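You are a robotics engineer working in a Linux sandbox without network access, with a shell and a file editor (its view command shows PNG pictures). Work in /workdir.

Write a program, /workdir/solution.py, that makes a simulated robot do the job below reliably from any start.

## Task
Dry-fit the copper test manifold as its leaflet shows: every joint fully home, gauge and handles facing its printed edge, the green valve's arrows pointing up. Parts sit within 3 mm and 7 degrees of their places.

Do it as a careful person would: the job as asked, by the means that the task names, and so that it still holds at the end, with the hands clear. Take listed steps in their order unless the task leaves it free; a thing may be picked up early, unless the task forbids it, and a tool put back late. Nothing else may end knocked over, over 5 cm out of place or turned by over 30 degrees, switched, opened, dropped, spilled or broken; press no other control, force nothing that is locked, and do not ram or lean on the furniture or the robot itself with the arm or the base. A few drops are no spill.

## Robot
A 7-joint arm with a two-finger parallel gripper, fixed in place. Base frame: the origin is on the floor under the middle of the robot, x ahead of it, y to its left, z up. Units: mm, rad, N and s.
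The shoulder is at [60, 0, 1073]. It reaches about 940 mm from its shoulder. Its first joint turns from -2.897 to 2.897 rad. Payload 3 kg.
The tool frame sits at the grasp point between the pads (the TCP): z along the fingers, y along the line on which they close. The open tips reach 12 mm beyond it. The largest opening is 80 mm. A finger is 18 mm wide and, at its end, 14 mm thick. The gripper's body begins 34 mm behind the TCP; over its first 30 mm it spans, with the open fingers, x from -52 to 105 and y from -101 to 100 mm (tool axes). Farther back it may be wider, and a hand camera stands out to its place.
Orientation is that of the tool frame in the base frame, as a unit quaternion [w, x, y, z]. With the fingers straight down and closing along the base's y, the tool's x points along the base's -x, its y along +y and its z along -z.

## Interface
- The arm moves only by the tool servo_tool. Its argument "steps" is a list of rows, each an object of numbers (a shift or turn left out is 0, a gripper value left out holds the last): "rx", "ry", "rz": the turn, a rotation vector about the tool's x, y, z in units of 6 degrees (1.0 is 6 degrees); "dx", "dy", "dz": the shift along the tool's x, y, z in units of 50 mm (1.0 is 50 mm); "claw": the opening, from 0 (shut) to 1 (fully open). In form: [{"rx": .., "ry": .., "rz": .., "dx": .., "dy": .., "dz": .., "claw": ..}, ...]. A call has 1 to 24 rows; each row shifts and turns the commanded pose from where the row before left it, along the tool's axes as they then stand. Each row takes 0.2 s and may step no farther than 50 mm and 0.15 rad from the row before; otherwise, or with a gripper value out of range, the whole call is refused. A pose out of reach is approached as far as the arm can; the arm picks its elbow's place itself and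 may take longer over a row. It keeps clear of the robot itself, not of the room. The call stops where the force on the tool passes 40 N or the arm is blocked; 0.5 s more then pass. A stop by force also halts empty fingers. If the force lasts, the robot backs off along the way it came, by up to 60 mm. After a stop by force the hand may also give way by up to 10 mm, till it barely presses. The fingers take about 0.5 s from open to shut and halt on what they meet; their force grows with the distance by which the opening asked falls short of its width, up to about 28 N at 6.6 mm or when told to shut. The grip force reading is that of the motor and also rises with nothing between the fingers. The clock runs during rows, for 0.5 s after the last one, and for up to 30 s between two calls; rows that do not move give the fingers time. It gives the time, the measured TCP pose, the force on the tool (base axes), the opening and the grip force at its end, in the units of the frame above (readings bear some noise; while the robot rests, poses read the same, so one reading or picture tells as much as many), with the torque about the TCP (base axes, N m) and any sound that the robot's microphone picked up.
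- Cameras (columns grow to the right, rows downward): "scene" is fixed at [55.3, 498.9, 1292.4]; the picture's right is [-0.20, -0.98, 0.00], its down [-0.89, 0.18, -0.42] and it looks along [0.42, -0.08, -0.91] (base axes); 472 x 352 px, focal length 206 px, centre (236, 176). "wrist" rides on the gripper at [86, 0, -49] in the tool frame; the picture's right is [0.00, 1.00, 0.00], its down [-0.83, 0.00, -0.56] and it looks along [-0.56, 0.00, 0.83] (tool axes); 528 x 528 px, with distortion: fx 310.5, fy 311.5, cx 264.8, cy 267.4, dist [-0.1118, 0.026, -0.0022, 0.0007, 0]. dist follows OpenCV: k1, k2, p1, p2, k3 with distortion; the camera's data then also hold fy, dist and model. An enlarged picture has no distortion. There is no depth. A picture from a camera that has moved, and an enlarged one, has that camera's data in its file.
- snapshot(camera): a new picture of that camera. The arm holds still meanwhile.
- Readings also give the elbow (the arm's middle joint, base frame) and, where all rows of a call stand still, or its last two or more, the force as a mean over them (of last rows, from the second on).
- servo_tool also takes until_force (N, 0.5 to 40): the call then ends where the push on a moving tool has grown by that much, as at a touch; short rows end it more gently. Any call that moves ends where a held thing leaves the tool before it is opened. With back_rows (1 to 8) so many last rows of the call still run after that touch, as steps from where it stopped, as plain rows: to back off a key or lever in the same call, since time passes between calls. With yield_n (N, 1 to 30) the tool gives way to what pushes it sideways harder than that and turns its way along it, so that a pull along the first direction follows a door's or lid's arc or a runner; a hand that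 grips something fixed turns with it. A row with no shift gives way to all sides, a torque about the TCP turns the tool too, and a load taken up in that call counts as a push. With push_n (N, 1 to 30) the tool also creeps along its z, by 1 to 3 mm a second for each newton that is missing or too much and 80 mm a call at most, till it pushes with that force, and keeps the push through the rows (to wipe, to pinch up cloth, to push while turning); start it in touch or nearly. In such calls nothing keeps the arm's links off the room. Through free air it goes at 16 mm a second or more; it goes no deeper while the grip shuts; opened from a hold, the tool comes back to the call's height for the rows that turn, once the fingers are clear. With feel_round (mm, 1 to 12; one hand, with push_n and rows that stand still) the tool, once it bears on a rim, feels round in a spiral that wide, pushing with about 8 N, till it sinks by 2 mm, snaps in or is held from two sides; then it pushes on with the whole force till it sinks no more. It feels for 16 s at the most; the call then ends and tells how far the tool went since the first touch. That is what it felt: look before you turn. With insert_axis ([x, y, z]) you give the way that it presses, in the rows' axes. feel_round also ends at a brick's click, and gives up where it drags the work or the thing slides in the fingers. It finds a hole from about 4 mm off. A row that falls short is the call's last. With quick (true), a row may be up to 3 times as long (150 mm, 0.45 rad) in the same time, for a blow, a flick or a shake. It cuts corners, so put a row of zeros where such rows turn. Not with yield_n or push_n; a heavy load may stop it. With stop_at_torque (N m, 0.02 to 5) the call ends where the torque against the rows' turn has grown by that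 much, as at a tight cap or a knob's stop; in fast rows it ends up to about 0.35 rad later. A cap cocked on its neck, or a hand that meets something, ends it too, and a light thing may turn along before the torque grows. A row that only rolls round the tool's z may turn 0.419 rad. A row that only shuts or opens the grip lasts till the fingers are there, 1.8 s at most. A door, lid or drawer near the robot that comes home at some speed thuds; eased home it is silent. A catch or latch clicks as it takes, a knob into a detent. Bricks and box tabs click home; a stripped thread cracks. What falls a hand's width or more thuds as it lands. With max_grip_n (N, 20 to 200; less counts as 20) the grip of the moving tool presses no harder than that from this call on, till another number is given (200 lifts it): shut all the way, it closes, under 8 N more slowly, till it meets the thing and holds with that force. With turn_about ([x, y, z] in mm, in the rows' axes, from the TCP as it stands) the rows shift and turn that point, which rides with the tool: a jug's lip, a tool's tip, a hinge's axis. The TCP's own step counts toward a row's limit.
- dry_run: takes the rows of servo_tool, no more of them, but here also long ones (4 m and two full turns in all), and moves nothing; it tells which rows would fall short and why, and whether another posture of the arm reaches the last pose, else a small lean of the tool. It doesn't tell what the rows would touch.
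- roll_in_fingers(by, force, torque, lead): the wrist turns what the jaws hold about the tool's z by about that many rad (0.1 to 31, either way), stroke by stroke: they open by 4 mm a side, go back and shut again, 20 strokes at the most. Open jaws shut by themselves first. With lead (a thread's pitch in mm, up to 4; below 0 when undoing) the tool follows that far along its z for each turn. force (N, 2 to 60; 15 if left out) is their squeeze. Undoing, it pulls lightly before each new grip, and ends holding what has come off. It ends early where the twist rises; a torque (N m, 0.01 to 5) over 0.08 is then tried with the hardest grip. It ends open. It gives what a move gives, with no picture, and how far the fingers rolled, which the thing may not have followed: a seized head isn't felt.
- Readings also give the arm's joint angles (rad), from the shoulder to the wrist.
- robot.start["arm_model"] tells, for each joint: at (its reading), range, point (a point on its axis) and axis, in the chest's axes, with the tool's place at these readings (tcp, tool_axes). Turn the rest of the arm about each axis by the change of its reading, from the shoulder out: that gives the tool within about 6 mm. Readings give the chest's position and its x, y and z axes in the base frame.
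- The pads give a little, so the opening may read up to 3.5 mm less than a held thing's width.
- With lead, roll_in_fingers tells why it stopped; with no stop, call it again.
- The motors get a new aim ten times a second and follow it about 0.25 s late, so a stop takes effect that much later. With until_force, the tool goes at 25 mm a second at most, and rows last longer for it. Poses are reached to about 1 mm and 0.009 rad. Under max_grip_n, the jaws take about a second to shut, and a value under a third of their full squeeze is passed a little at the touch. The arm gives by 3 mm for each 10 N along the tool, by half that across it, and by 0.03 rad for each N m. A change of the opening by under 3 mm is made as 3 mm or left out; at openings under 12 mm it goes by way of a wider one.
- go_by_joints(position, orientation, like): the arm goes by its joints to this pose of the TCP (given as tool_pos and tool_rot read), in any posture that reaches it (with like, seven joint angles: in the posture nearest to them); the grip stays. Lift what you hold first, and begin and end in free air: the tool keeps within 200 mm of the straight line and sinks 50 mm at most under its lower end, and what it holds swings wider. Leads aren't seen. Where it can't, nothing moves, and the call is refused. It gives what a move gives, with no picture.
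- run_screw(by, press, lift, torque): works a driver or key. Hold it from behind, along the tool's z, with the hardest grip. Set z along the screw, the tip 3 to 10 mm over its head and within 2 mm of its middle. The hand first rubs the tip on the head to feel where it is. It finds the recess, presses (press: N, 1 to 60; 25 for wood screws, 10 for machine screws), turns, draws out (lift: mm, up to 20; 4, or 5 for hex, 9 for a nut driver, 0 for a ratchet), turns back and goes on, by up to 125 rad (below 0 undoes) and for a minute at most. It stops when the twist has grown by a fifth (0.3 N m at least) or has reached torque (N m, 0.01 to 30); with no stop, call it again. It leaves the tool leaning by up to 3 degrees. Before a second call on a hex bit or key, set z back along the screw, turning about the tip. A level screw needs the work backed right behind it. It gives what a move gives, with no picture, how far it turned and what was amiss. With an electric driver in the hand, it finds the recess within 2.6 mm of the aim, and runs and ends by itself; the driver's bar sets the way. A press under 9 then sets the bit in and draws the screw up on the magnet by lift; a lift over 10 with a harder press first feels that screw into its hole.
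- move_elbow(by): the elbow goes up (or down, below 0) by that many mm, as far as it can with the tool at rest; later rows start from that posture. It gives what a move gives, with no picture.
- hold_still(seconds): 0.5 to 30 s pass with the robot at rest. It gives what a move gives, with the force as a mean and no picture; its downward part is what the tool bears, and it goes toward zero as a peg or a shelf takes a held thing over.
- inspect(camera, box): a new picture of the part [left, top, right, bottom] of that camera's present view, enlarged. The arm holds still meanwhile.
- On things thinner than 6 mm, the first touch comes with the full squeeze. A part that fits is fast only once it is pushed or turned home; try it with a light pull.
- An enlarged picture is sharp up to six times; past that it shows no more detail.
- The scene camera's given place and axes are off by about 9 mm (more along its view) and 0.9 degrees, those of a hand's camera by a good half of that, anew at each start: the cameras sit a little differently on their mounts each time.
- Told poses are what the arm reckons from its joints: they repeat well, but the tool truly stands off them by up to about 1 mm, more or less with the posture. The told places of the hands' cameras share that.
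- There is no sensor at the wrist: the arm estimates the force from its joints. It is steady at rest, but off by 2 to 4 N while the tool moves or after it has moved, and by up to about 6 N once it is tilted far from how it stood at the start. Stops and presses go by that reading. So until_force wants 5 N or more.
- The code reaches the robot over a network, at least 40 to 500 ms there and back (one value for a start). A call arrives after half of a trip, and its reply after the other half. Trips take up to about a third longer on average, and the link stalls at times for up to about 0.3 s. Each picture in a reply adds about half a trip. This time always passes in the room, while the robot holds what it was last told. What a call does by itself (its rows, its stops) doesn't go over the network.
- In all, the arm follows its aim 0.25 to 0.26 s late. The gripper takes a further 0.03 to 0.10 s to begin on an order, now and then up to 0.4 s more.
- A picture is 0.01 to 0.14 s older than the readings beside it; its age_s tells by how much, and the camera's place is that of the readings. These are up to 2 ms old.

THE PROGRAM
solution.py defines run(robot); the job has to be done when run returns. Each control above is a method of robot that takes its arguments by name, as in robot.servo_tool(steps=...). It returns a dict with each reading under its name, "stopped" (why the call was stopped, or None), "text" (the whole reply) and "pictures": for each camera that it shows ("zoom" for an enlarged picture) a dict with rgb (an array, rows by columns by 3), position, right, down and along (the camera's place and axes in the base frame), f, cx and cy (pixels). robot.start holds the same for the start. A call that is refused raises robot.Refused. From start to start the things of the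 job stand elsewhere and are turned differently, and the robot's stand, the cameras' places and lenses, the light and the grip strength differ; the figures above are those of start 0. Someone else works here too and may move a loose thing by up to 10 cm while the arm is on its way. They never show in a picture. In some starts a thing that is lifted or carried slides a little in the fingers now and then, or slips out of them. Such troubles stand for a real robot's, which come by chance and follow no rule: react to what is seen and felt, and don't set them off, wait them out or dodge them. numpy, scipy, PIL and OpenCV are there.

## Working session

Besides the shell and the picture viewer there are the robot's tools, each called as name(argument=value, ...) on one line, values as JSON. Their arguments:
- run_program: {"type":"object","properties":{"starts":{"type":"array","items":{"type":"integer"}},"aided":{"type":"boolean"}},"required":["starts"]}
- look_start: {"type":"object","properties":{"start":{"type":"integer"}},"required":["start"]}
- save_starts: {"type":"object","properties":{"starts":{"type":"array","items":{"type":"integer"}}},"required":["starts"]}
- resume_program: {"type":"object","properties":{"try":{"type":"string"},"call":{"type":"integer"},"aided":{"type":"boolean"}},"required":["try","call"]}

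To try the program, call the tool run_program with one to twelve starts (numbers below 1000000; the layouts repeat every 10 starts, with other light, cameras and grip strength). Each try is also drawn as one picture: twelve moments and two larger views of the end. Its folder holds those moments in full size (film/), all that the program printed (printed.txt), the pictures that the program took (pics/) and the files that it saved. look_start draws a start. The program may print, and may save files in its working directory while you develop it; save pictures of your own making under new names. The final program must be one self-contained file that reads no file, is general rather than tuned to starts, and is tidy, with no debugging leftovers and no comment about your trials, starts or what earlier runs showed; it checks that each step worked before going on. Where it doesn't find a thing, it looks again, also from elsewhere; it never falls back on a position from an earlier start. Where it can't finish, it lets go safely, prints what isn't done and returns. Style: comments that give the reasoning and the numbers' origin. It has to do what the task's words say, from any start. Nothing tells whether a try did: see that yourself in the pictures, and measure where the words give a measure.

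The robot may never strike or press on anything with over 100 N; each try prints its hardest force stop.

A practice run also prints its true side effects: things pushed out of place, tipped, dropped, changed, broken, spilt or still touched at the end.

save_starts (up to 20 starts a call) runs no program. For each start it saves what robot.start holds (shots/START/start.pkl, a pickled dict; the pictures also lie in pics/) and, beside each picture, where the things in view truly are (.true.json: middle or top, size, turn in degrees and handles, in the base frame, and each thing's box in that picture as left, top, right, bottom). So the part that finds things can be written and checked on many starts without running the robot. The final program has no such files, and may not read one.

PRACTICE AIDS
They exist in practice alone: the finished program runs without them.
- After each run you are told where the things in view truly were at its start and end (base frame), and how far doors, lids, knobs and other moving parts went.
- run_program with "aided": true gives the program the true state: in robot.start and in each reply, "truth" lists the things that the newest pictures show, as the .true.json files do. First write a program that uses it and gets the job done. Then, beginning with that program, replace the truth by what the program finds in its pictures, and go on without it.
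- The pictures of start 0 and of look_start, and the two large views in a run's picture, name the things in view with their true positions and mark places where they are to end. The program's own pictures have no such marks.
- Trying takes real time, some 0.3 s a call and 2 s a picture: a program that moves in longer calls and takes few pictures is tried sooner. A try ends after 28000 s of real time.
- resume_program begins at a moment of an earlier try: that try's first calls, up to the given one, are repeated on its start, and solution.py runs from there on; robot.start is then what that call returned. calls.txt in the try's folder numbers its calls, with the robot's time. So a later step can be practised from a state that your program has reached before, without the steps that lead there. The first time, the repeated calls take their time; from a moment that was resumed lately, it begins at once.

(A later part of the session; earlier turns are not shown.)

```bash
cd /workdir && grep -n "gauge" runs/032_start94/log.txt | head -5 | cut -c1-220; n=$(grep -n "===== the gauge" runs/032_start94/log.txt | head -1 | cut -d: -f1); tail -n +$n runs/032_start94/log.txt | cut -c1-260 | head -90
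```

```text
9:[43 81s]    gauge [ 360. -180.   57.] 0 0.69
248:[510 561s] ===== the gauge over socket 1 967.50
249:[514 565s] examine gauge [ 360. -180.   57.] ((gauge [ 360. -179.   57.] 0.73 (((gauge 1462 0.73) (gauge 622 0.68)) 2.00 0.85) ))
280:[554 671s] MISHAP the gauge over socket 1 would not go home 
288:[570 693s] ===== the gauge over socket 1 1109.90
[510 561s] ===== the gauge over socket 1 967.50
[514 565s] examine gauge [ 360. -180.   57.] ((gauge [ 360. -179.   57.] 0.73 (((gauge 1462 0.73) (gauge 622 0.68)) 2.00 0.85) ))
[514 567s] move True 0.10 22.00 0 [-13.  -0.  65.] lean (11 11)
[517 570s] pick [-0.14 -0.05 -0.25] 0.64 0.66 1.00 0.69 
[521 573s] grip 21.80 22.00 [ 0.11 -0.04 -0.89]
[529 590s] load [ 1.98 -0.18 -0.76] [ -0.01 -16.03  -0.36] 0.87 0.98
[529 590s]     
[529 590s] joint [0.42 0.39] 0.81 [-150.81   -1.49]
[531 593s] load [-0.5   0.    0.21] [-0.07  0.36 -0.11] 0.88 0.97
[531 593s]     
[531 593s] joint [-0.7  -2.35] 0.47 [-149.67   -4.2 ]
[533 595s] load [ 0.65  0.05 -0.26] [ 0.01 -0.21 -0.21] 0.97 0.97
[533 595s]     
[533 595s] joint [-0.81  0.01] 0.55 [-151.42   -2.63]
[536 597s] touch 18.96 (0.30 1.20 0.10)
[537 617s] round 18.36 [ 1.43 -4.39] None
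[539 619s] load [ 0.27  0.02 -0.07] [-0.03 -0.15 -0.02] 0.96 0.96
[539 619s]     
[539 619s] joint [0. 0.] 0.00 [-150.83   -2.06]
[541 621s] load [-0.11  0.05  0.02] [ 0.03 -0.02 -0.16] 0.93 0.93
[541 621s]     
[541 621s] joint [0.29 0.38] 0.05 [-150.9    -1.59]
[544 624s] touch 18.88 (-0.30 1.60 2.30)
[545 643s] round 18.28 [5.15 1.9 ] None
[547 645s] load [-0.2   0.03  0.09] [-0.05  0.1  -0.03] 0.88 0.97
[547 645s]     
[547 645s] joint [0. 0.] 0.00 [-150.83   -2.06]
[549 647s] load [ 0.21  0.04 -0.09] [-0.05 -0.05 -0.17] 0.93 0.93
[549 647s]     
[549 647s] joint [0.95 1.13] 0.41 [-150.95   -0.6 ]
[552 650s] touch 18.97 (-1.50 1.70 2.30)
[553 671s] round 18.57 [ 1.17 -3.47] None
[554 671s] MISHAP the gauge over socket 1 would not go home 
[554 671s] ===== the short riser over socket 1 1080.00
[560 683s] load [ 0.14  0.03 -0.02] [-0.05 -0.07  0.05] 0.98 0.98
[560 683s]     
[562 686s] put [0.34 0.17 1.06]
[565 688s] ===== the short riser over socket 1 1099.60
[570 693s]    options (316.60 318.86) (0.85 0.85)
[570 693s] verify the short riser over socket 1 [-0.12 -1.32  0.01] [-0.08 -0.87] 0.00 0.85 0.89  
[570 693s] ===== the gauge over socket 1 1109.90
[576 699s] examine gauge [  30. -160.   41.] ()
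[586 716s] search_near ((gauge [-131. -400.  141.] 0.46) (gauge [ 190. -228.   12.] 0.68))
[586 716s] MISHAP the gauge is not where it was seen 
[586 716s] ===== the gauge over socket 1 1145.10
[590 723s] examine gauge [ 190. -228.   12.] ()
[600 734s] gone gauge [-130.58 -399.55  141.11] 1.00 0.27
[600 736s] search_near ()
[600 736s] MISHAP the gauge is not where it was seen 
[600 736s] ===== the gauge over socket 1 1184.30
[604 741s]    options (-307.54 -227.22) (0.22 0.19)
[604 741s] verify the gauge over socket 1 [-3.56 -2.4  18.38] [1.81 0.15] 12.63 0.19 0.43  
[613 752s] search_near ()
[624 763s] search_all -100 20 ((return bend [-100. -150.   33.] 1.00))
[634 773s] search_all 130 20 ((return bend [-100. -150.   33.] 1.00) (gauge [ 191. -228.   12.] 0.68))
[638 778s] examine gauge [ 191. -228.   12.] ()
[648 792s] search_near ()
[648 792s] MISHAP the gauge is not where it was seen 
[648 792s] ===== the gauge over socket 1 1291.10
[654 798s]    options (-354.80 -220.15) (0.25 0.20)
[654 798s] verify the gauge over socket 1 [-2.65  2.68 24.89] [ 0.8  -1.78] 1.56 0.20 0.35  
[662 806s] search_near ()
[673 815s] search_all -100 20 ((return bend [-100. -150.   33.] 1.00))
[681 823s] search_all 130 20 ((return bend [-100. -150.   33.] 1.00) (gauge [ 183. -234.   15.] 0.54))
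[685 827s] examine gauge [ 183. -234.   15.] ()
[696 839s] search_near ()
[696 839s] MISHAP the gauge is not where it was seen 
[696 839s] ===== the gauge over socket 1 1396.00
[701 843s]    options (-313.57 -181.04) (0.17 0.17)
[701 843s] verify the gauge over socket 1 [-1.19 -2.56 21.16] [ 4.3  -0.95] 177.78 0.17 0.29  
[710 853s] search_near ()
[719 865s] search_all -100 20 ((return bend [-100. -150.   33.] 1.00))
[728 875s] search_all 130 20 ((return bend [-100. -150.   33.] 1.00) (gauge [ 192. -225.   13.] 0.47))
[734 881s] examine gauge [ 192. -225.   13.] ()
[745 894s] search_near ()
[745 894s] MISHAP the gauge is not where it was seen 
[745 894s] ===== the gauge over socket 1 1512.40
[749 899s]    options (-267.31 -301.16) (0.18 0.29)
[749 899s] verify the gauge over socket 1 [-1.26  0.94 -0.77] [ 0.86 -0.95] 1.48 0.18 0.25  
[757 907s] search_near ()
[766 918s] search_all -100 20 ((return bend [-100. -150.   33.] 1.00))
[778 930s] search_all 130 20 ((return bend [-100. -150.   33.] 1.00) (gauge [ 191. -228.   12.] 0.73))
[783 936s] examine gauge [ 191. -228.   12.] ()
[792 950s] search_near ()
[792 950s] MISHAP the gauge is not where it was seen 
[792 950s] ===== the gauge over socket 1 1623.90
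[796 955s]    options (-247.26 -196.35) (0.12 0.17)
[796 955s] verify the gauge over socket 1 [-3.39 -1.53 18.87] [2.16 2.49] 142.71 0.17 0.32  
[806 966s] search_near ()
[820 979s] search_all -100 20 ((return bend [-100. -150.   33.] 1.00))
```

View /workdir/runs/032_start94/film.png

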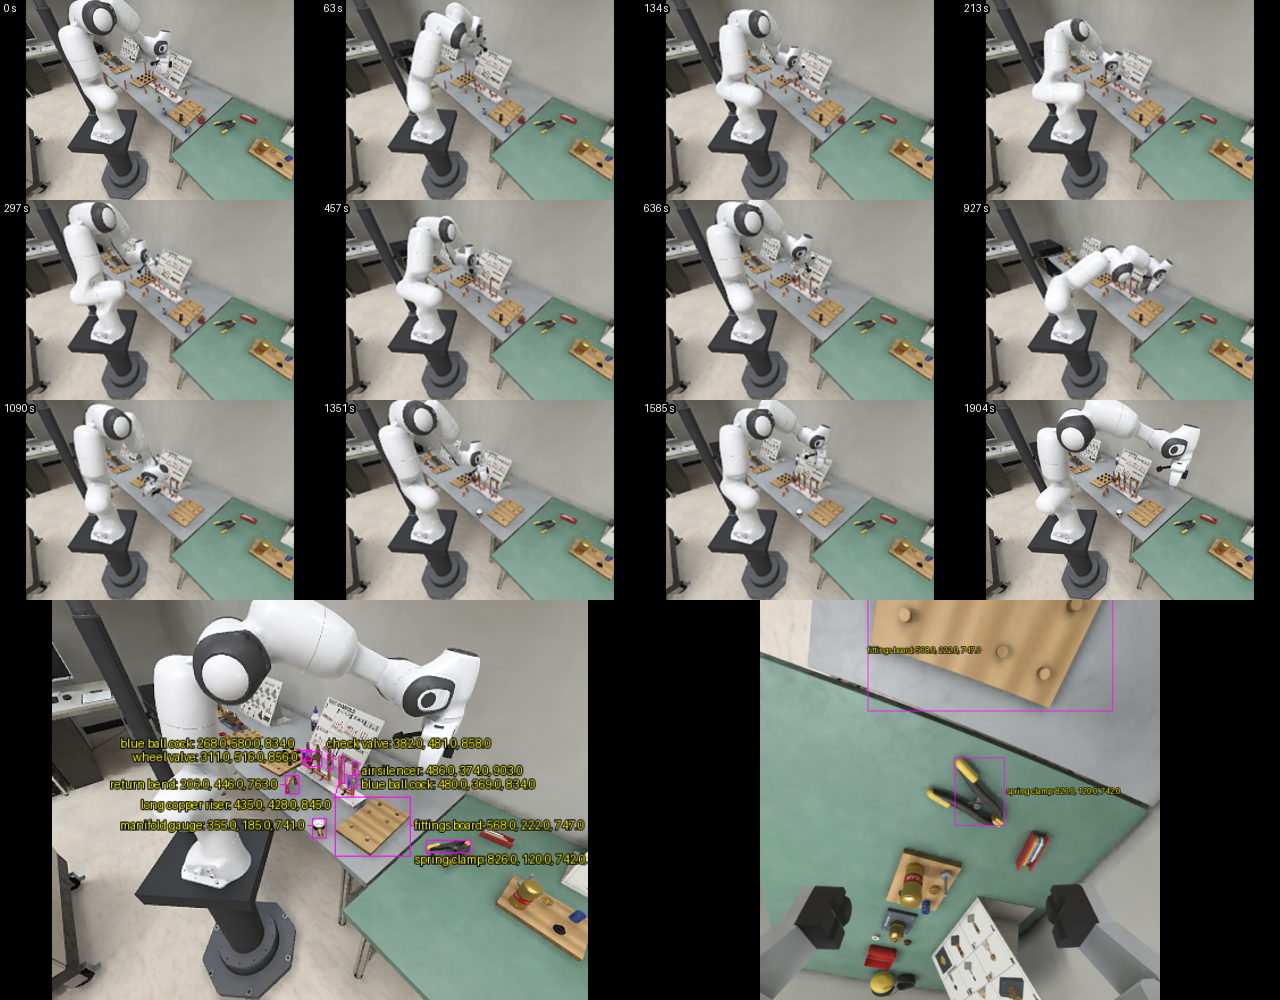

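```bash
cd /workdir && cat dev/dlib.py && cat src/e_search.py
```

```text
import pickle,json,glob,sys,time
def log(*a,**k): print(*[np.round(x,2) if isinstance(x,(float,np.ndarray,np.floating)) else x for x in a],flush=True)
for _f in sorted(glob.glob('/workdir/src/*.py')): exec(compile(open(_f).read(),_f,'exec'))
np.set_printoptions(suppress=True,precision=2,linewidth=170)
def draw(view,pts,im=None,s=2,col=(0,255,0),cam=False):
    if im is None: im=cv2.resize(view.rgb[:,:,::-1],None,fx=s,fy=s,interpolation=cv2.INTER_CUBIC)
    uv=view.pixels(pts) if cam else view.project(pts)
    for u in uv[view.inside(uv)]:
        cv2.circle(im,tuple(int(round(c)) for c in ((u+0.5)*s-0.5)*4),3,col,-1,cv2.LINE_AA,2)
    return im
def grid(ims,cols,name,flip=False):
    h=max(i.shape[0] for i in ims); w=max(i.shape[1] for i in ims)
    ims=[np.pad(i[::-1,::-1] if flip else i,((0,h-i.shape[0]),(0,w-i.shape[1]),(0,0))) for i in ims]
    while len(ims)%cols: ims.append(ims[0]*0)
    cv2.imwrite(name,np.vstack([np.hstack(ims[i:i+cols]) for i in range(0,len(ims),cols)]))
CAM = pose([[0, -.8266, -.5627], [1, 0, 0], [0, -.5627, .8266]], [85.9, 0, -48.3])
def loadcal(f,cam=None):
    cam=cam or Camera(CAM); vs=[]
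    for tag,p,R,w,q,pic in pickle.load(open(f,'rb')):
        v=cam.take(pic,w); v.tag=tag; v.q=q; v.wide=pic.get('dist') is not None; vs.append(v)
    return cam,vs
def freefit(views,build,x0,prior,spreads,pitch=1.5,occl=None,rounds=3,verbose=False):
    """build(x,view)->(shape,T camera-from-model); dimensions may depend on x"""
    x=np.array(x0,float); x0=x.copy(); prior=np.array(prior,float)
    for spread in spreads:
      for _ in range(rounds):
        H=np.diag(1/prior**2); g=(x0-x)/prior**2; res=[]
        for v in views:
            def pts(x):
                sh,T=build(x,v); eye=inverse(T)[:3,3]
                f=[s.edges(eye,pitch) for s in sh.solids]
                return sh,T,eye,np.vstack([a for a,b in f]),np.vstack([b for a,b in f])
            sh,T,eye,P,Tn=pts(x)
            aside=0.05*unit(np.cross(P-eye,Tn))
            seen=~(sh.hides(eye,P+aside)&sh.hides(eye,P-aside))
            seen&=v.inside(v.pixels(apply(T,P)),4)
            if occl: seen&=~occl(v,apply(T,P))
            if seen.sum()<5: continue
            uv=v.pixels(apply(T,P[seen])); al=unit(v.pixels(apply(T,P[seen]+0.2*Tn[seen]))-uv); n=np.column_stack([-al[:,1],al[:,0]])
            scale=v.K[0,0]/apply(T,P[seen])[:,2].mean(); width=max(spread*scale,0.8)
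            off,w=Sight(v,None,None).nearest_edges(uv,n,width)
            res.append(np.median(np.abs(off[w>0.5]))/scale if (w>0.5).any() else np.nan)
            w=w/(1+(off/(0.7*width))**2)**2/max(0.6*scale,1.5)**2
            J=np.zeros((len(uv),len(x)))
            for i in range(len(x)):
                if prior[i]<1e-5: continue
                for sg in (1,-1):
                    d=np.zeros(len(x)); d[i]=sg*prior[i]*1e-4
                    _,T2,_,P2,_=pts(x+d)
                    if len(P2)==len(P):
                        J[:,i]=((v.pixels(apply(T2,P2[seen]))-uv)*n).sum(1)/d[i]; break
            J[np.abs(J).max(1)>1e4]=0
            H+=J.T@(J*w[:,None]); g+=J.T@(w*off)
        C=np.linalg.inv(H); x+=C@g
      if verbose: print(spread,x,np.array(res))
    return x,np.sqrt(np.diag(C)),np.array(res)
def six(x): return pose(rot(x[3:6]),x[:3])
def ortho(v,O,u,w,ur,wr,s=6,step=10,marks=None):
    """metric picture of the plane through O with axes u (right), w (up)"""
    U=np.arange(ur[0],ur[1],1/s); W=np.arange(wr[1],wr[0],-1/s)
    P=np.array(O,float)+U[None,:,None]*u+W[:,None,None]*w
    im=np.ascontiguousarray(sample(v.rgb,v.project(P))[:,:,::-1]); ov=im.copy()
    for a in range(int(np.ceil(ur[0]/step))*step,int(ur[1])+1,step):
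        x=int(round((a-ur[0])*s)); cv2.line(ov,(x,0),(x,len(W)),(255,255,0),1); cv2.putText(im,str(a),(x+1,len(W)-3),0,0.33,(0,255,255),1);cv2.putText(ov,str(a),(x+1,len(W)-3),0,0.33,(0,255,255),1)
    for a in range(int(np.ceil(wr[0]/step))*step,int(wr[1])+1,step):
        y=int(round((wr[1]-a)*s)); cv2.line(ov,(0,y),(len(U),y),(255,255,0),1); cv2.putText(im,str(a),(1,y-2),0,0.33,(0,255,255),1);cv2.putText(ov,str(a),(1,y-2),0,0.33,(0,255,255),1)
    return cv2.addWeighted(im,0.65,ov,0.35,0)
def loadpic(f,m):
    j=json.load(open(f+'.json')); j['rgb']=cv2.imread(f+'.png')[:,:,::-1].copy(); return j
def survey(s):
    cam,vs=loadcal(f'/workdir/runs/009_start{s}/cal.pkl'); cam.error,cam.cast,M=pickle.load(open('/workdir/dev/cal9.pkl','rb'))[s]
    return cam,[v for v in vs if v.wide],M
KINDS={k.name:k for k in PARTS+(MANIFOLD,PIPE_BOARD,FITTINGS_BOARD,LEAFLET)}
class Run:
    def __init__(s,name):
        s.dir=glob.glob(f'/workdir/runs/{name}*')[0]; s.states={}; s.calls={}
        with open(s.dir+'/states.pkl','rb') as h:
            while True:
                try: n,m,a,st=pickle.load(h)
                except EOFError: break
                s.states[n]=st; s.calls[n]=(m,a)
        s.start=pickle.load(open(s.dir+'/start.pkl','rb'))
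    def camera(s,n):
        st=s.states[n]; c=Camera(st['in_tool']); c.error=st['error']; c.cast=st['cast']; return c
    def view(s,n,cal=None):
        files=sorted((g for g in glob.glob(f'{s.dir}/pics/*.png') if '/000_' not in g),key=lambda g:int(g.split('/')[-1].split('_')[0]))
        f=files[[k for k in sorted(s.calls) if s.calls[k][0] in ('inspect','snapshot')].index(n)][:-4]
        return s.camera(cal or n).take(loadpic(f,None),s.states[n]['opening'])
    def load(s,n):
        st=s.states[n]; return Thing(KINDS[st['held'][0]],st['tool']@st['held'][1])
    def scene(s,n):
        st=s.states[n]; sc=Scene(Thing(MANIFOLD,st['manifold']))
        sc.furniture=[Thing(KINDS[k],T) for k,T in st['furniture']]; sc.loose=[Thing(KINDS[k],T,m) for k,T,m in st['loose']]
        sc.fitted={SLOTS[i]:Thing(SLOTS[i].kind,T) for i,T in st['fitted']}
        try: sc.places=np.load(s.dir+'/places.npy')
        except Exception: pass
        return sc
def over(view,thing,im=None,s=1,col=(0,255,0),pitch=1.0):
    P,_=thing.kind.shape.edges(apply(inverse(thing.pose),view.eye),pitch)
    return draw(view,apply(thing.pose,P),im,s,col)
def tr(t): return ''


# ----------------------------------------------------------------------------- finding things

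RANDOM = np.random.default_rng(0)


def sphere(n):
    """Directions spread evenly by the golden angle."""
    z, turn = 1 - (2 * np.arange(n) + 1) / n, np.arange(n) * np.pi * (3 - np.sqrt(5))
    return np.column_stack([np.sqrt(1 - z * z) * np.cos(turn), np.sqrt(1 - z * z) * np.sin(turn), z])


DIRECTIONS = sphere(120)    # about 18 degrees apart, which moves a pipe's outline by 1 % of its radius


@lru_cache(None)
def looks_of(kind, faces=110, edges=90):
    """What a kind shows toward each direction: points on its faces with their colours and the
    area that each stands for, and points on its edges with their tangents and share of length."""
    shape, looks = kind.shape, []
    corners = np.vstack([s.corners for s in shape.solids]) - shape.centre
    colours = np.array([s.colour for s in shape.solids])
    for direction in DIRECTIONS:
        eye, R = shape.centre + 30 * shape.reach * direction, frame_along(direction)
        low, high = (corners @ R).min(0)[:2], (corners @ R).max(0)[:2]
        grid = np.stack(np.meshgrid(*np.linspace(low, high, 36).T), -1).reshape(-1, 2)
        cell = (high - low) / 35
        rays = shape.centre + (grid + RANDOM.uniform(-0.5, 0.5, grid.shape) * cell) @ R[:, :2].T - eye
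        t = shape.entries(eye, rays)
        hits = np.flatnonzero(np.isfinite(t.min(0)))
        i = hits[np.linspace(0, len(hits) - 1, faces).astype(int)]
        pitch = shape.reach / 25
        points, tangents = shape.edges(eye, pitch)
        j = np.linspace(0, len(points) - 1, edges).astype(int)
        seen = np.linalg.norm(np.cross(tangents[j], direction), axis=1)
        looks.append((eye + rays[i] * t.min(0)[i, None], colours[t.argmin(0)[i]], len(hits) * cell.prod() / faces,
                      points[j], tangents[j], seen * len(points) * pitch / edges))
    return [np.array(column, int if k == 1 else np.float32) for k, column in enumerate(zip(*looks))]


class Evidence:
    """One view, ready to judge guesses. A pixel speaks for a guess as far as it fits the guess's
    colour better than that of what is already known to be there."""

    def __init__(self, view, known):
        self.view, self.clear = view, view.clear()
        self.fits = view.colours()
        self.depth, colour = view.render(known)
        expected = np.take_along_axis(self.fits, np.where(colour < 0, GREY, colour)[None], 0)
        self.gain = (self.fits - np.maximum(expected, 0.35)) * self.clear
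        self.gain[ANY] = 0
        self.grain = view.grain() * self.clear
        self.depth = np.where(self.clear > 0, self.depth, 0)
        self.blurred = {}

    def maps(self, kind, blur):
        """The maps of gain and grain, blurred by so many pixels."""
        colours = tuple(sorted({s.colour for s in kind.shape.solids}))
        if (colours, blur) not in self.blurred:
            gain = np.zeros_like(self.gain)
            for c in colours:
                gain[c] = cv2.GaussianBlur(self.gain[c], (0, 0), blur)
            # Blur spreads a thin edge out, so it's raised again.
            grain = [cv2.GaussianBlur(g, (0, 0), blur) * np.hypot(1, blur / 1.5) for g in self.grain]
            self.blurred[colours, blur] = gain.reshape(len(gain), -1), [g.ravel() for g in grain]
        return self.blurred[colours, blur]

    def spots(self, P, points, slack):
        """The pixels (flat index and u, v) of each guess's points, and whether they're in sight."""
        uvw = points @ np.swapaxes(P[:, :, :3], 1, 2) + P[:, None, :, 3]
        depth = np.maximum(uvw[..., 2], 1)
        u, v = uvw[..., 0] / depth, uvw[..., 1] / depth
        width, height = self.view.size
        inside = (u > 0) & (u < width - 1) & (v > 0) & (v < height - 1) & (depth > 20)
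        index = np.where(inside, (v + 0.5).astype(np.int32) * width + (u + 0.5).astype(np.int32), 0)
        return index, u, v, inside & (depth < self.depth.ravel()[index] + slack)

    def facing(self, kind, poses):
        toward = ((self.view.eye - poses[:, :3, 3])[:, None] @ poses[:, :3, :3])[:, 0] - kind.shape.centre
        bins = (toward @ DIRECTIONS.T).argmax(1)
        return [column[bins] for column in looks_of(kind)], (self.view.matrix @ poses).astype(np.float32)

    def score(self, kind, poses, blur):
        """The area (mm^2) that speaks for each pose; an edge counts as a strip a twelfth of the
        thing's reach wide, and a missing one counts against it."""
        (faces, colours, area, edges, tangents, length), P = self.facing(kind, poses)
        gain, grain = self.maps(kind, blur)
        index, _, _, seen = self.spots(P, faces, 3 + blur)
        score = area * (gain[colours, index] * seen).sum(1)
        index, u, v, seen = self.spots(P, edges, 3 + blur)
        step = tangents @ np.swapaxes(P[:, :, :3], 1, 2)
        du, dv = step[..., 0] - u * step[..., 2], step[..., 1] - v * step[..., 2]
        match = ((dv * dv - du * du) * grain[0][index] - 2 * du * dv * grain[1][index]) / (du * du + dv * dv + 1e-9)
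        return score + kind.shape.reach / 12 * ((np.minimum(match, 1) - 0.25) * seen * length).sum(1)

    def tally(self, thing):
        """Of the thing's coloured faces: the share that is in sight, and the share that is in
        sight and has the right colour."""
        (faces, colours, *_), P = self.facing(thing.kind, thing.pose[None])
        index, _, _, seen = self.spots(P, faces, 3)
        counts = (colours != GREY) & (colours != ANY)
        fit = self.fits.reshape(len(self.fits), -1)[colours, index]
        return np.array([(seen & counts).sum(), (fit * (seen & counts)).sum()]) / max(counts.sum(), 8)


def search(kind, sheets, guesses, penalty=lambda kind, poses: 0, free=1, keep=24):
    """The best pose near any of the guesses, and its score. The best guesses breed: each is
    replaced by its best random neighbour, while the blur and the steps shrink together. Steps
    go by the pixel, so the sheets' scale sets how far the search reaches; `free` weights the
    three shifts and three turns."""
    centre = kind.shape.centre
    pixel = 1 / np.mean([sheet.view.scale(apply(guesses[0], centre)) for sheet in sheets])

    def judge(poses, blur):
        return np.mean([sheet.score(kind, poses, blur) for sheet in sheets], 0) - penalty(kind, poses)

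    scores = judge(guesses, 3.0)
    for blur in (3.0, 2.0, 1.3, 0.8):
        best = np.argsort(-scores)[:keep]
        guesses, keep = guesses[best], max(keep // 2, 3)
        for shrink in (1.0, 0.7, 0.5):
            poses = np.repeat(guesses, 14, 0)
            step = RANDOM.normal(0, blur * pixel * shrink, (len(poses), 6)) * free
            step *= RANDOM.random(step.shape) < 0.6
            step[::14] = 0
            R, middle = rot(step[:, 3:] * 2 / kind.shape.reach) @ poses[:, :3, :3], apply(poses, centre[None])[:, 0]
            poses = pose(R, middle + step[:, :3] - R @ centre)
            scores = judge(poses, blur).reshape(-1, 14)
            guesses, scores = poses[np.arange(len(scores)) * 14 + scores.argmax(1)], scores.max(1)
    return guesses[scores.argmax()], scores.max()


def outline_in(view, kind, known, pitch):
    """A function from a pose to the kind's edges that this view shows."""
    depth = np.where(view.clear() > 0, view.render(known)[0], 0)
    depth = cv2.erode(np.minimum(depth, 1e4).astype(np.float32), np.ones((3, 3), np.uint8))

    def outline(T):
        points, tangents = kind.shape.edges(apply(inverse(T), view.eye), pitch)
        local = apply(inverse(view.pose) @ T, points)
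        seen = local[:, 2] < sample(depth, view.pixels(local)) + 4
        return points[seen], tangents[seen]
    return outline


def polish(thing, views, known, prior, spreads, about=None, close_to=None, within=0.5):
    """Lays the thing's edges on those in the views. `prior` holds how far it may shift along the
    axes of the frame `about` (else the base's, at its centre) and turn about them. Gives the new
    thing; its merit is the share of its edges that were met. With `close_to`, only the edges round
    that point are used."""
    kind = thing.kind
    centre, reach = (thing.centre, kind.shape.reach) if close_to is None else (close_to, 30)
    about = pose(p=centre) if about is None else about
    inner = inverse(about) @ thing.pose

    def moved(x):
        return about @ motion(x) @ inner

    sights = []
    for view in views:
        view = view.around(centre, reach + 8, min(view.scale(centre), 4.0))
        outline = outline_in(view, kind, known, max(1.5, reach / 50))
        sights.append(Sight(view, lambda x, outline=outline: outline(moved(x)),
                            lambda x, into=inverse(view.pose): into @ moved(x)))
    x, met = align(sights, np.zeros(6), prior, spreads, within)
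    # Nothing shows how a round part is turned about its axis, so that is left as it was.
    twist = rotvec((inverse(thing.pose) @ moved(x))[:3, :3])[2] * kind.spins
    return Thing(kind, moved(x) @ pose(rot(-Z * twist)), met)


def volume(sheets, colours, frame, low, high, pitch):
    """For each colour, its mean gain over the views at the points of a box in a frame, as an
    array by z, y and x. It's high only where the views agree that something new is there."""
    size = np.maximum(((np.array(high) - low) / pitch).astype(int), 1)
    total = np.zeros((len(colours) + 1,) + tuple(size[::-1]), np.float32)
    for sheet in sheets:
        maps = [*np.maximum(sheet.gain[colours], -0.3), sheet.clear.astype(np.float32)]
        maps = [cv2.merge(maps[i:i + 4]) for i in range(0, len(maps), 4)]
        P = sheet.view.matrix @ frame @ pose(np.eye(3) * pitch, low)
        u, v = np.meshgrid(np.arange(size[0]), np.arange(size[1]))
        for k in range(size[2]):
            H = np.column_stack([P[:, 0], P[:, 1], P[:, 3] + k * P[:, 2]])
            ahead = H[2, 0] * u + H[2, 1] * v + H[2, 2] > 50
            layer = np.dstack([cv2.warpPerspective(m, H, tuple(size[:2]), flags=cv2.WARP_INVERSE_MAP) for m in maps])
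            total[:, k] += np.moveaxis(layer, 2, 0) * ahead
    return total[:-1] / np.maximum(total[-1], 2.5)


def peaks(field, frame, low, pitch, least):
    """The field's local maxima as (value, point in the base frame), the highest first."""
    field = ndimage.gaussian_filter(field, 0.8)
    where = np.argwhere((field == ndimage.maximum_filter(field, 5)) & (field > least))
    found = zip(field[tuple(where.T)], apply(frame, low + where[:, ::-1] * pitch))
    return sorted(found, key=lambda peak: -peak[0])


def guesses_at(kind, colour, seeds, turns):
    """Poses with these turns that put a point of this colour on one of the seeds."""
    marked, n = [s for s in kind.shape.solids if s.colour == colour], len(turns)
    points = np.vstack([(s.surface(max(4, kind.shape.reach / 20)) * 0.7 + 0.3 * s.corners.mean(0)) for s in marked])
    anchors = points[RANDOM.integers(len(points), size=n)]
    return pose(turns, np.array(seeds)[RANDOM.integers(len(seeds), size=n)] - (turns @ anchors[..., None])[..., 0])


def any_heading(n):
    return rot(np.outer(RANDOM.uniform(-np.pi, np.pi, n), Z))
```

```bash
cd /workdir && cat src/f_scene.py
```

```text
# ----------------------------------------------------------------------------- the scene

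FREE = np.array([3, 3, 3, 0.1, 0.1, 0.1])           # how far polishing may move a part
RESTING = np.array([2, 2, 0.1, 0.02, 0.02, 0.05])   # one whose height is known
FLAT = np.array([6, 6, 1e-3, 1e-5, 1e-5, 0.03])     # and a thing that stands on the bench
# The colours to seek, the rarest first, and the parts that each may belong to.
MARKS = {BLUE: [COCK], RED: [WHEEL], GREEN: [CHECK], BLACK: [GAUGE], COPPER: [SHORT, MEDIUM, LONG, BEND],
         BRASS: [CHECK, TAIL, SILENCER], TAN: [SILENCER]}


def find_manifold(views):
    """The manifold among the copper that the views agree on, at any usual bench height."""
    sheets = [Evidence(view.resized(0.4), []) for view in views]
    low = np.array([-700, -900, 700])
    field = volume(sheets, [COPPER], np.eye(4), low, (1000, 1000, 830), 7)[0]
    seeds = np.array([point for _, point in peaks(field, np.eye(4), low, 7, 0.15)[:60]])
    if len(seeds) == 0:
        return None
    guesses = guesses_at(MANIFOLD, COPPER, seeds, any_heading(12000))
    found, _ = search(MANIFOLD, sheets, guesses, free=[1, 1, 1, 0, 0, 1], keep=64)
    manifold = Thing(MANIFOLD, found)
    seen, right = np.sum([sheet.tally(manifold) for sheet in sheets], 0)
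    log('manifold', found[:3, 3], np.degrees(heading(found[:3, 0])), seen, right)  # dev
    return manifold if seen > 1.5 and right > 0.4 * seen else None


def bench_tint(views):
    """The commonest tint of the pictures, which is that of the grey bench."""
    tints = np.vstack([view.tint()[::4, ::4].reshape(-1, 2) for view in views])
    counts, *bins = np.histogram2d(*tints.T, 60, [[-0.15, 0.15]] * 2)
    best = np.unravel_index(ndimage.gaussian_filter(counts, 1.5).argmax(), counts.shape)
    return np.array([edges[i:i + 2].mean() for edges, i in zip(bins, best)])


def pad_edges(opening):
    """The edges of the black pads' backs in the tool's frame, measured in enlarged pictures."""
    x, near, far = 8.35, -5.62, 10.11
    lines = np.array([[(x, 3, far), (x, 8.5, far)], [(-x, 3, near), (-x, 7.1, near)],
                      [(x, 9.5, near + 1), (x, 9.5, far - 1)], [(1 - x, 8.09, near), (x - 1, 8.09, near)]])
    lines = np.vstack([(lines + Y * opening / 2) * [1, side, 1] for side in (1, -1)])
    points = [np.linspace(a, b, int(np.linalg.norm(b - a) / 0.6)) for a, b in lines]
    return np.vstack(points), np.vstack([np.tile(unit(p[-1] - p[0]), (len(p), 1)) for p in points])


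def calibrate(camera, manifold, views, pad_views):
    """Finds how the camera really sits on the hand, together with the manifold's pose: seen from
    many sides the manifold must stay in one place, and the pads must be where the hand has them."""
    def place(x):
        return pose(rot(Z * x[9]) @ manifold.pose[:3, :3], manifold.pose[:3, 3] + x[6:9])

    def sight(view):
        outline = outline_in(view, MANIFOLD, [], 5)
        return Sight(view, lambda x: outline(place(x)), lambda x: inverse(view.told @ motion(x)) @ place(x))

    # The mount is off by some 5 mm and half a degree, at times by twice that. Other things' edges can
    # then hold the fit in a false place, where half as many are met; it's begun again from elsewhere.
    prior, fits = np.array([6, 6, 6, 0.012, 0.012, 0.012, 15, 15, 10, 0.05]), []
    views = [view for view in views if view.sees(manifold.skin(20)).mean() > 0.3]
    sights = [sight(view) for view in views]
    while len(fits) < 20 and not any(met > 0.62 for _, met in fits):
        x = RANDOM.normal(0, 0.6 * prior) * bool(fits) * (np.arange(10) < 9)
        for _ in range(4):
            x, met = align(sights, x, prior, (12, 8, 5, 3), within=1.5)
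        fits.append((x, met))
        log('calibrate', x[:3], x[3:6] * 1000, place(x)[:3, 3], np.degrees(heading(place(x)[:3, 0])), met)  # dev
    x, _ = max(fits, key=lambda fit: fit[1])
    pads = [Sight(view, lambda x, view=view: pad_edges(view.opening), lambda x: inverse(camera.in_tool @ motion(x)))
            for view in pad_views]
    for more, spreads in (([], (3, 2, 1, 0.6)), (pads, (2, 1.2, 0.6, 0.3))):
        camera.error = motion(x)
        x, met = align([sight(view) for view in views] + more, x, prior, spreads)
    camera.error = motion(x)
    log('calibrate', x[:3], x[3:6] * 1000, place(x)[:3, 3], np.degrees(heading(place(x)[:3, 0])), met)  # dev
    log('pads', align(pads, x, np.full(10, 1e-6), (0.3,))[1])  # dev
    return Thing(MANIFOLD, place(x), met)


def arrow_vote(valve, views, known):
    """Above zero if the arrows on the check valve's green band point along its z, below zero if
    against it. Going along an arrow, its white widens all at once and then tapers to the tip."""
    height, turn = np.linspace(21, 37, 33), np.linspace(0, 2 * np.pi, 144, endpoint=False)
    out = np.column_stack([np.cos(turn), np.sin(turn), 0 * turn])
    points = apply(valve.pose, 13 * out + height[:, None, None] * Z)
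    white = weight = np.zeros(points.shape[:2])
    for view in views:
        view = view.around(valve.centre, 25, min(view.scale(valve.centre), 4.0))
        facing = np.sum(unit(view.eye - points) * (out @ valve.pose[:3, :3].T), -1)
        uv = view.project(points)
        free = (view.clear() > 0) & (view.render(known)[0] > apply(inverse(view.pose), valve.centre)[2])
        trust = np.maximum(facing - 0.3, 0) ** 2 * sample(free.astype(np.float32), uv)
        white = white + trust * ramp(sample(view.tint()[..., 0], uv), -0.6, -0.2)
        weight = weight + trust
    profile = (white.sum(1) / np.maximum(weight.sum(1), 1e-6))
    log('arrows', (profile * 100).round().astype(int), weight.sum())  # dev
    rise = np.diff(profile)
    return np.sum(rise[2:-2] ** 3) / max(np.sum(np.abs(rise[2:-2]) ** 3), 1e-9)


def in_hand(held, view, known):
    """How a part really sits in the hand (a pose in the tool's frame). The pads hold it square to
    themselves, but it may have slid down between them, or swivelled. One picture tells little
    of depth, and a false swivel can make up for small errors of the model; so a changed pose
    has to be clearly better, by edges that were a whole millimetre off."""
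    kind, tool, down = held.kind, view.tool, -view.tool[2, :3] * (X + Z)
    options = []

    def consider(start, handicap):
        found = polish(Thing(kind, start), [view], [], [1.2, 0.6, 1.5, 0.015, 0.025, 0.03], (2, 1, 0.5), tool, within=1)
        options.append((found.merit - handicap, found))

    for slide in (0, 3, 6, 10, 15):
        for swivel in (0, 0.12, -0.12, 0.3, -0.3):
            consider(tool @ pose(rot(Y * swivel), slide * down) @ held.pose,
                     0.03 * bool(slide or swivel) + 0.004 * slide + 0.2 * abs(swivel))
    if max(option[0] for option in options) < 0.75:
        # It may have swung far round; its colours tell roughly where to.
        sheet = Evidence(view.around(tool[:3, 3], 2 * kind.shape.reach + 15, 1.5), known)
        swivels, slides = RANDOM.uniform(-1.7, 1.7, (6000, 1)), RANDOM.normal(0, 5, (6000, 3))
        guesses = tool @ pose(rot(Y * swivels), slides * (X + Z) + 2 * Z) @ pose(p=-2 * Z) @ held.pose
        for guess in guesses[np.argsort(-sheet.score(kind, guesses, 1.3))[:20]]:
            consider(guess, 0.1)
    _, best = max(options, key=lambda option: option[0])
    change = inverse(tool) @ best.pose @ inverse(held.pose)  # dev
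    log('load', change[:3, 3], np.degrees(rotvec(change[:3, :3])), options[0][1].merit, best.merit)  # dev
    return Thing(kind, inverse(tool) @ best.pose, best.merit)


def on_joint(part, views, known):
    """How a fitted part really sits: it may stand high in its joint, or be turned any way."""
    kind = part.kind
    sheets = [Evidence(view.around(part.centre, kind.shape.reach * 1.6 + 10, 1.2), known) for view in views]
    turns = np.eye(3) if kind is BEND else any_heading(500)
    guesses = pose(turns @ part.pose[:3, :3], part.pose[:3, 3] + np.outer(RANDOM.uniform(-8, JOINT, 500), Z))
    found, _ = search(kind, sheets, guesses, free=[0.5, 0.5, 1, 0.2, 0.2, 1])
    options = [polish(Thing(kind, T), views, known, [2, 2, 3, 0.03, 0.03, 0.1], (2, 1.2, 0.6)) for T in (part.pose, found)]
    scores = [np.mean([sheet.score(kind, option.pose[None], 0.8) for sheet in sheets]) * option.merit for option in options]
    log('   options', scores, [o.merit for o in options])  # dev
    return options[int(scores[1] > 1.05 * scores[0])]


class Scene:
    """What is known of the bench: the manifold, the furniture round it, and the parts."""

    def __init__(self, manifold):
        self.manifold, self.furniture, self.loose, self.fitted = manifold, [], [], {}
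        self.sound = set()                  # the slots whose parts were right when last looked at
        self.places = np.zeros((0, 3))      # points of the bench top, well inside its edges

    @property
    def bench(self):
        return self.manifold.pose[2, 3]

    def things(self, *without):
        things = [self.manifold, *self.furniture, *self.fitted.values(), *self.loose]
        return [thing for thing in things if thing not in without]

    def forget(self, part):
        self.loose = [thing for thing in self.loose if thing is not part]
        self.fitted = {slot: thing for slot, thing in self.fitted.items() if thing is not part}
        self.sound &= set(self.fitted)

    def slot_of(self, part):
        return next((slot for slot, thing in self.fitted.items() if thing is part), None)

    def wanted(self, kind):
        return sum(slot.kind is kind and slot not in self.fitted for slot in SLOTS)

    def remoteness(self, point):
        return np.linalg.norm((self.places - point)[:, :2], axis=1).min(initial=np.inf)

    def credible(self, part):
        """Off the bench, where tools lie about, a find has to match well before it's touched."""
        return part.merit > 0.58 or self.remoteness(part.centre) < 75

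    def needed(self):
        """The loose parts that the empty slots call for: of each kind, those that matched best."""
        parts = sorted(filter(self.credible, self.loose), key=lambda part: -part.merit)
        return [part for i, part in enumerate(parts)
                if sum(other.kind is part.kind for other in parts[:i]) < self.wanted(part.kind)]

    def missing(self):
        """The kinds of which too few parts are known, each as often as it's short."""
        return Counter(slot.kind for slot in SLOTS if slot not in self.fitted) - Counter(part.kind for part in self.needed())

    def local(self, points):
        return apply(inverse(self.manifold.pose), points)

    def off_row(self, points):
        """The level distance from the row of sockets."""
        x, y = np.moveaxis(self.local(points), -1, 0)[:2]
        return np.hypot(np.maximum(np.abs(x) - SOCKETS[-1], 0), y)

    def find_furniture(self, views):
        """The board at each end of the manifold and the leaflet behind it; they're in the hand's
        way and hide parts."""
        small, boards = [view.resized(0.4) for view in views], (PIPE_BOARD, FITTINGS_BOARD)
        for kinds, low, high in ((boards, (-520, -300, 18), (-100, 200, 30)), (boards, (100, -300, 18), (520, 200, 30)),
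                                 ((LEAFLET,), (-350, 100, 20), (350, 280, 100))):
            kind = kinds[0]
            sheets = [Evidence(view, self.things()) for view in small]
            field = volume(sheets, [kind.mark], self.manifold.pose, low, high, 10)[0]
            seeds = apply(self.manifold.pose, low + np.argwhere(field > 0.25)[:, ::-1] * 10)
            if len(seeds) < 30:
                continue
            sheets = [sheet for sheet in sheets if sheet.view.sees(seeds).mean() > 0.1]
            # All three stand roughly square to the manifold.
            turns = rot(np.outer(RANDOM.uniform(-0.6, 0.6, 3000), Z)) @ self.manifold.pose[:3, :3]
            guesses = guesses_at(kind, kind.mark, seeds, turns)
            guesses[:, 2, 3] = self.bench
            # The wall behind the bench is the colour of paper too.
            found, score = search(kind, sheets, guesses, lambda _, T: 1e4 * np.maximum(self.local(T[:, :3, 3])[:, 1] - high[1], 0),
                                  free=[1, 1, 0, 0, 0, 1], keep=32)
            # The boards differ only in what stands on them, which takes the full pictures to see.
            options = [polish(Thing(kind, found @ pose(rot(Z * turn))), views, self.things(), FLAT, (5, 2, 1))
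                       for kind in kinds for turn in ([0, np.pi] if kinds is boards else [0])]
            if score <= 0:
                continue
            # A board's top edge may be taken for its foot, which holds the fit some 6 mm off; so it's
            # begun again from beside the best place, for as long as that helps.
            best, before = max(options, key=lambda option: option.merit), 0.0
            while best.merit > before + 0.02:
                options = [polish(Thing(best.kind, best.pose @ pose(p=6 * side)), views, self.things(), FLAT, (3, 2, 1))
                           for side in (0 * X, X, -X, Y, -Y)]
                best, before = max([best, *options], key=lambda option: option.merit), best.merit
            self.furniture.append(best)

    def map_bench(self, views):
        """Finds where the bench is, by its plain grey; the floor and the next table are tinted."""
        x, y = np.meshgrid(np.arange(-620, 621, 10), np.arange(-420, 321, 10))
        points = apply(self.manifold.pose, np.dstack([x, y, 0 * x]))
        seen = grey = 0
        for view in (view.resized(0.4) for view in views):
            bare = (view.clear() > 0) & np.isinf(view.render(self.things())[0])
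            plain = bare & (np.linalg.norm(view.tint(), axis=2) < 0.07) & (view.rgb.max(2) > 50)
            seen, grey = (n + sample(m.astype(np.float32), view.project(points)) for n, m in ((seen, bare), (grey, plain)))
        bench = ((seen > 0.9) & (grey > 0.5 * seen)) | (gap(points, self.things()) < 25)
        regions, _ = ndimage.label(ndimage.distance_transform_edt(np.pad(bench, 1))[1:-1, 1:-1] * 10 > 55)
        self.places = points[regions == regions[(x == 0) & (y == 0)]]

    def rested(self, part, views, known):
        """A part that is seen about on the bench is really on it; that fixes its distance better
        than two views do. It may still lie on something thin, or dip into a seam."""
        clearance = part.skin(3)[:, 2].min() - self.bench
        if abs(clearance) > 4:
            return part
        snapped = polish(Thing(part.kind, shifted(part.pose, -Z * clearance)), views, known, RESTING, (2, 1))
        return snapped if snapped.merit > 0.9 * part.merit else part

    def identify(self, seed, colour, views):
        """The part that best explains the colour at the seed, or None if none fits."""
        kinds, known = [kind for kind in MARKS[colour] if self.wanted(kind)], self.things()
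        views = sorted((v for v in views if v.sees(seed)), key=lambda v: -v.scale(seed))[:6]
        radius = max(kind.shape.reach for kind in kinds) * 1.6 + 10
        sheets = [Evidence(view.around(seed, radius, 0.9), known) for view in views]
        if len(views) < 2 or np.mean([sample(s.gain[colour], s.view.project(seed + 3 * CUBE)).max() for s in sheets]) < 0.15:
            return None
        # The leaflet bears nothing, though it shows pictures of pipes.
        near = [t for t in known if t.distance(seed) < radius and t.kind is not LEAFLET]

        def unrest(kind, poses):
            """A part doesn't reach into other things, nor float, nor is it a second skin of one."""
            points = apply(poses, kind.probes)
            gaps = gap(points, near)
            least = np.minimum(gaps, points[..., 2] - self.bench).min(1)
            return (60 * np.maximum(-2.5 - least, 0) + 12 * np.clip(least - 3, 0, 30)
                    + 900 * ramp((gaps < 1).mean(1), 0.55, 0.8))

        options = []
        for kind in kinds:
            # Parts mostly stand or lie level, so most of the guesses do.
            level = rot(np.outer(RANDOM.integers(4, size=300), X) * np.pi / 2) @ rot(
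                np.outer(RANDOM.integers(4, size=300), Z) * np.pi / 2)
            turns = np.vstack([any_heading(300) @ kind.standing, any_heading(300) @ level,
                               Rotation.random(400, random_state=RANDOM).as_matrix()])
            options.append((kind, *search(kind, sheets, guesses_at(kind, colour, [seed], turns), unrest)))
        best = max(score for *_, score in options)
        if best < 60:
            return None
        # Turned end for end or back to front a part covers nearly the same pixels, and so do the
        # small brass parts among each other; fine edges have to decide between these.
        options = [(kind, T) for kind, T, score in options if score > 0.75 * best]
        options += [(kind, search(kind, sheets, (T @ kind.flip(axis))[None], unrest, keep=1)[0]) for kind, T in options
                    for axis in {TAIL: [X], SILENCER: [X], GAUGE: [Z], BEND: [X]}.get(kind, [])]
        things = [polish(Thing(kind, T), views, known, FREE, (2, 1)) for kind, T in options]
        scores = [np.mean([s.score(t.kind, t.pose[None], 0.8) for s in sheets]) - unrest(t.kind, t.pose[None])[0] for t in things]
        # In a close call, a kind that is still short is likelier than one of which all parts are known.
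        odds = [score * t.merit * (1 if t.kind in self.missing() else 0.85) for score, t in zip(scores, things)]
        thing = self.rested(things[np.argmax(odds)], views, known)
        seen, right = np.sum([sheet.tally(thing) for sheet in sheets], 0)
        thing.note = [(t.kind.name[:5], round(s), round(t.merit, 2)) for s, t in zip(scores, things)], round(seen, 1), round(right / max(seen, .8), 2)  # dev
        thing.merit *= min(right / max(seen, 0.8) / 0.7, 1) * min(max(scores) / 150, 1)
        return thing if thing.merit > 0.4 else None

    def shows(self, thing, views, instead_of=None):
        """How much of the thing the views should show, and what share of that has its colour."""
        reach = thing.kind.shape.reach
        views = [view.around(thing.centre, reach + 5, 0.9) for view in views if view.sees(thing.centre)]
        seen, right = sum((Evidence(view, self.things(thing, instead_of)).tally(thing) for view in views), np.zeros(2))
        return seen, right / max(seen, 1e-3)

    def review(self, views, middle, size):
        """Brings the loose parts up to date in a box of this size, square to the manifold. Each
        find explains its pixels away, so that nothing is counted twice. Gives the new finds."""
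        for thing in list(self.loose):
            seen, right = self.shows(thing, views)
            if seen > 0.8 and right < 0.4:
                log('gone', thing.kind.name, self.local(thing.centre), seen, right)  # dev
                self.loose.remove(thing)
        frame, finds, tried = self.manifold.pose, [], []
        low, high = (self.local(middle) + side * np.array(size) / 2 for side in (-1, 1))
        low[2] = max(low[2], 6)
        for _ in range(2):
            sheets = [Evidence(view.resized(min(0.6, 0.7 / view.scale(middle))), self.things()) for view in views]
            before = len(finds)
            for colour, field in zip(MARKS, volume(sheets, list(MARKS), frame, low, high, 4)):
                for _, seed in peaks(field, frame, low, 4, 0.1)[:40] if any(map(self.wanted, MARKS[colour])) else []:
                    if gap(seed, self.things()) < 4 or any(
                            c == colour and np.linalg.norm(seed - p) < 20 for c, p in tried):
                        continue
                    found = self.identify(seed, colour, views)
                    if found:
                        finds.append(found)
                        self.loose.append(found)
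                    else:
                        tried.append((colour, seed))
            if len(finds) == before:
                break
        return finds
```

```bash
cd /workdir && sed -n 272,395p src/i_job.py
```

```text
        """Ways for the fingertips to push a lying part along its axis, a little off that, or across
        it, the best first: to where it can be gripped, or at least to a freer and nearer place."""
        fixed, remoteness, options = [self.scene.manifold, *self.scene.furniture], self.scene.remoteness, []
        turns = np.add.outer((0, np.pi), (0, 0.45, -0.45, np.pi / 2)) + heading(part.pose[:3, 2])
        for ahead in rot(np.outer(turns, Z))[..., 0]:
            for length in (25, 60, 110, 180):
                moved, way = Thing(part.kind, shifted(part.pose, length * ahead)), (length + CLOSE) * ahead
                # It mustn't go toward the bench's rim.
                if (remoteness(moved.centre) > max(remoteness(part.centre) + 3, 10)
                        or self.planner.plan_push(part, way, fixed) is None):
                    break
                hold = self.planner.take(moved, fixed, 6)
                options.append((length / 150 + np.linalg.norm(moved.centre - self.arm.chain.shoulder) / 100
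                                + (hold.cost if hold else 7), way))
        return [way for _, way in sorted(options, key=lambda option: option[0])]

    # ---- handling

    def grasp(self, move, views):
        """Closes the fingers on the part, after a last look from just before it."""
        arm, scene, part = self.arm, self.scene, move.part
        goal = skewed(move.source @ move.grip, move.skew)
        arm.go(goal @ pose(p=-STAND_OFF * Z), self.things(), then=goal)
        view = arm.picture(part.centre, part.kind.shape.reach + 15)
        seen = polish(Thing(part.kind, move.source), views + [view], self.things(part), FREE, (1.5, 0.7))
        in_sight, right = scene.shows(part, [view])
        alone = polish(seen, [view], self.things(part), FREE / 10, (0.7,))
        log('pick', (seen.centre - part.centre), seen.merit, alone.merit, in_sight, right, tr(seen))  # dev
        # A pipe that is seen end on shows little of its colour, but fine edges.
        if in_sight > 0.3 and alone.merit < (0.35 if right > 0.4 else 0.65):
            raise Mishap(f'the {part.kind.name} has been moved')
        goal, opening = skewed(seen.pose @ move.grip, move.skew), opening_for(move.width, move.skew)
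        # The bench's height is known better than the part's, and the fingertips stay above it.
        goal = shifted(goal, Z * max(scene.bench + 0.7 - apply(goal, hand_points(opening))[:, 2].min(), 0))
        self.touched = True
        arm.open(opening)
        arm.settle(goal @ pose(p=-32 * Z))
        if not arm.land(goal, 8, 5, early=3):
            self.planner.refused.append(goal)
            self.withdraw()
            raise Mishap(f'the fingers met something on the way to the {part.kind.name}')
        arm.shut()
        log('grip', arm.opening, move.width, (inverse(goal) @ arm.tool)[:3, 3])  # dev
        # The pads give, so the opening reads up to 3.5 mm less; a hexagon may be held by its flats.
        if not -5.5 < arm.opening - move.width < 2.5:
            arm.open(max(opening, arm.loose_opening))
            self.withdraw()
            raise Mishap(f'the fingers did not close on the {part.kind.name} as planned')
        scene.forget(part)
        arm.held = Thing(part.kind, inverse(arm.tool) @ goal @ inverse(move.grip))
        arm.held.pose[1, 3] = inverse(move.grip)[1, 3]      # the pads have centred it

    def nudge(self, part, start, way):
        """Pushes a part out of a place where the fingers can't get round it."""
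        arm, self.touched = self.arm, True
        self.planner.pushes_made += 1
        log('nudge', part.kind.name, self.scene.manifold.pose[:3, :3].T @ way, self.planner.chain.polar(start))  # dev
        arm.go(start @ pose(p=-STAND_OFF * Z), self.things(), then=start)
        arm.shut()
        arm.settle(start @ pose(p=-32 * Z))
        if arm.land(start, 8, 5, early=3):
            arm.feel(line(arm.tool, shifted(start, way), 5), 9)
            part.pose = shifted(part.pose, (arm.tool - start)[:3, 3] - CLOSE * unit(way))
        self.withdraw()

    def withdraw(self):
        """Lets go, and backs off along the fingers."""
        arm = self.arm
        if arm.held:
            arm.open(arm.loose_opening)
        arm.glide(line(arm.tool, arm.tool @ pose(p=-STAND_OFF * Z), 12))
        arm.open(80)

    def check_load(self, *more):
        """Measures how the part sits in the hand, in a picture that also shows these points."""
        arm = self.arm
        load = arm.load
        points = np.vstack([apply(load.pose, load.kind.probes), arm.tool[:3, 3], *more])
        view = arm.picture_of(points, 12)
        arm.held = in_hand(arm.held, view, self.things())
        log('   ', tr(arm.load))  # dev
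        return view

    def carry(self, goal, height):
        """Carries the load to so high over a pose of the part."""
        grip = inverse(self.arm.held.pose)
        self.arm.go(shifted(goal, Z * height) @ grip, self.things(), then=goal @ grip)

    def draw_off(self, slot):
        """Draws the load most of the way off its joint. It may jam there and take the part below along.
        A side force of some 15 N, the way that the stack leans, binds the lower joints harder by
        their longer levers; a picture then has to show that they have stayed."""
        arm, scene, home, rise = self.arm, self.scene, self.arm.tool, Z * (JOINT - 4)
        below = [scene.fitted[other] for other in slot.below]

        def came_along(part, view):
            stayed, risen = (polish(Thing(part.kind, T), [view], self.things(part) + [arm.load], RESTING, (1.5, 0.7)).merit
                             for T in (part.pose, shifted(part.pose, rise)))
            log('draw off', part.kind.name, stayed, risen)  # dev
            return risen > stayed + 0.08

        for lean in (2.5, 3.5, 3.5):
            start = shifted(home, -lean * scene.manifold.pose[:3, 1])
            arm.glide(np.concatenate([line(arm.tool, start), line(start, shifted(start, rise), 1.5)]))
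            view = arm.picture_of(np.vstack([arm.load.skin(10), *(part.skin(10) for part in below)]), 12)
            if not any(came_along(part, view) for part in below):
                return
            arm.feel(line(arm.tool, shifted(home, -4 * Z), 2), 15)
        scene.fitted[slot] = arm.load
        self.withdraw()
        raise Mishap(f'{slot.name} does not come off alone')

    def put_down(self, goal):
        """Sets the load down on the bench, by touch."""
        arm = self.arm
        self.carry(goal, LIFT)
        self.check_load()
        tool = goal @ inverse(arm.held.pose)
        if angle_between(tool[:3, 2], arm.tool[:3, 2]) > 0.12 and arm.held.merit > CLEARLY:
            raise Mishap(f'the {arm.held.kind.name} has swivelled in the fingers, so its place is chosen anew')
        if self.planner.slack(tool[None], hand_points(arm.loose_opening), self.things())[0] < -1.5:
            # It has slid in the fingers, so it goes down as it hangs.
            tool = shifted(arm.tool, Z * (self.scene.bench - arm.load.skin(3)[:, 2].min()))
        arm.settle(shifted(tool, Z * (10 if arm.held.merit > CLEARLY else 30)))
```

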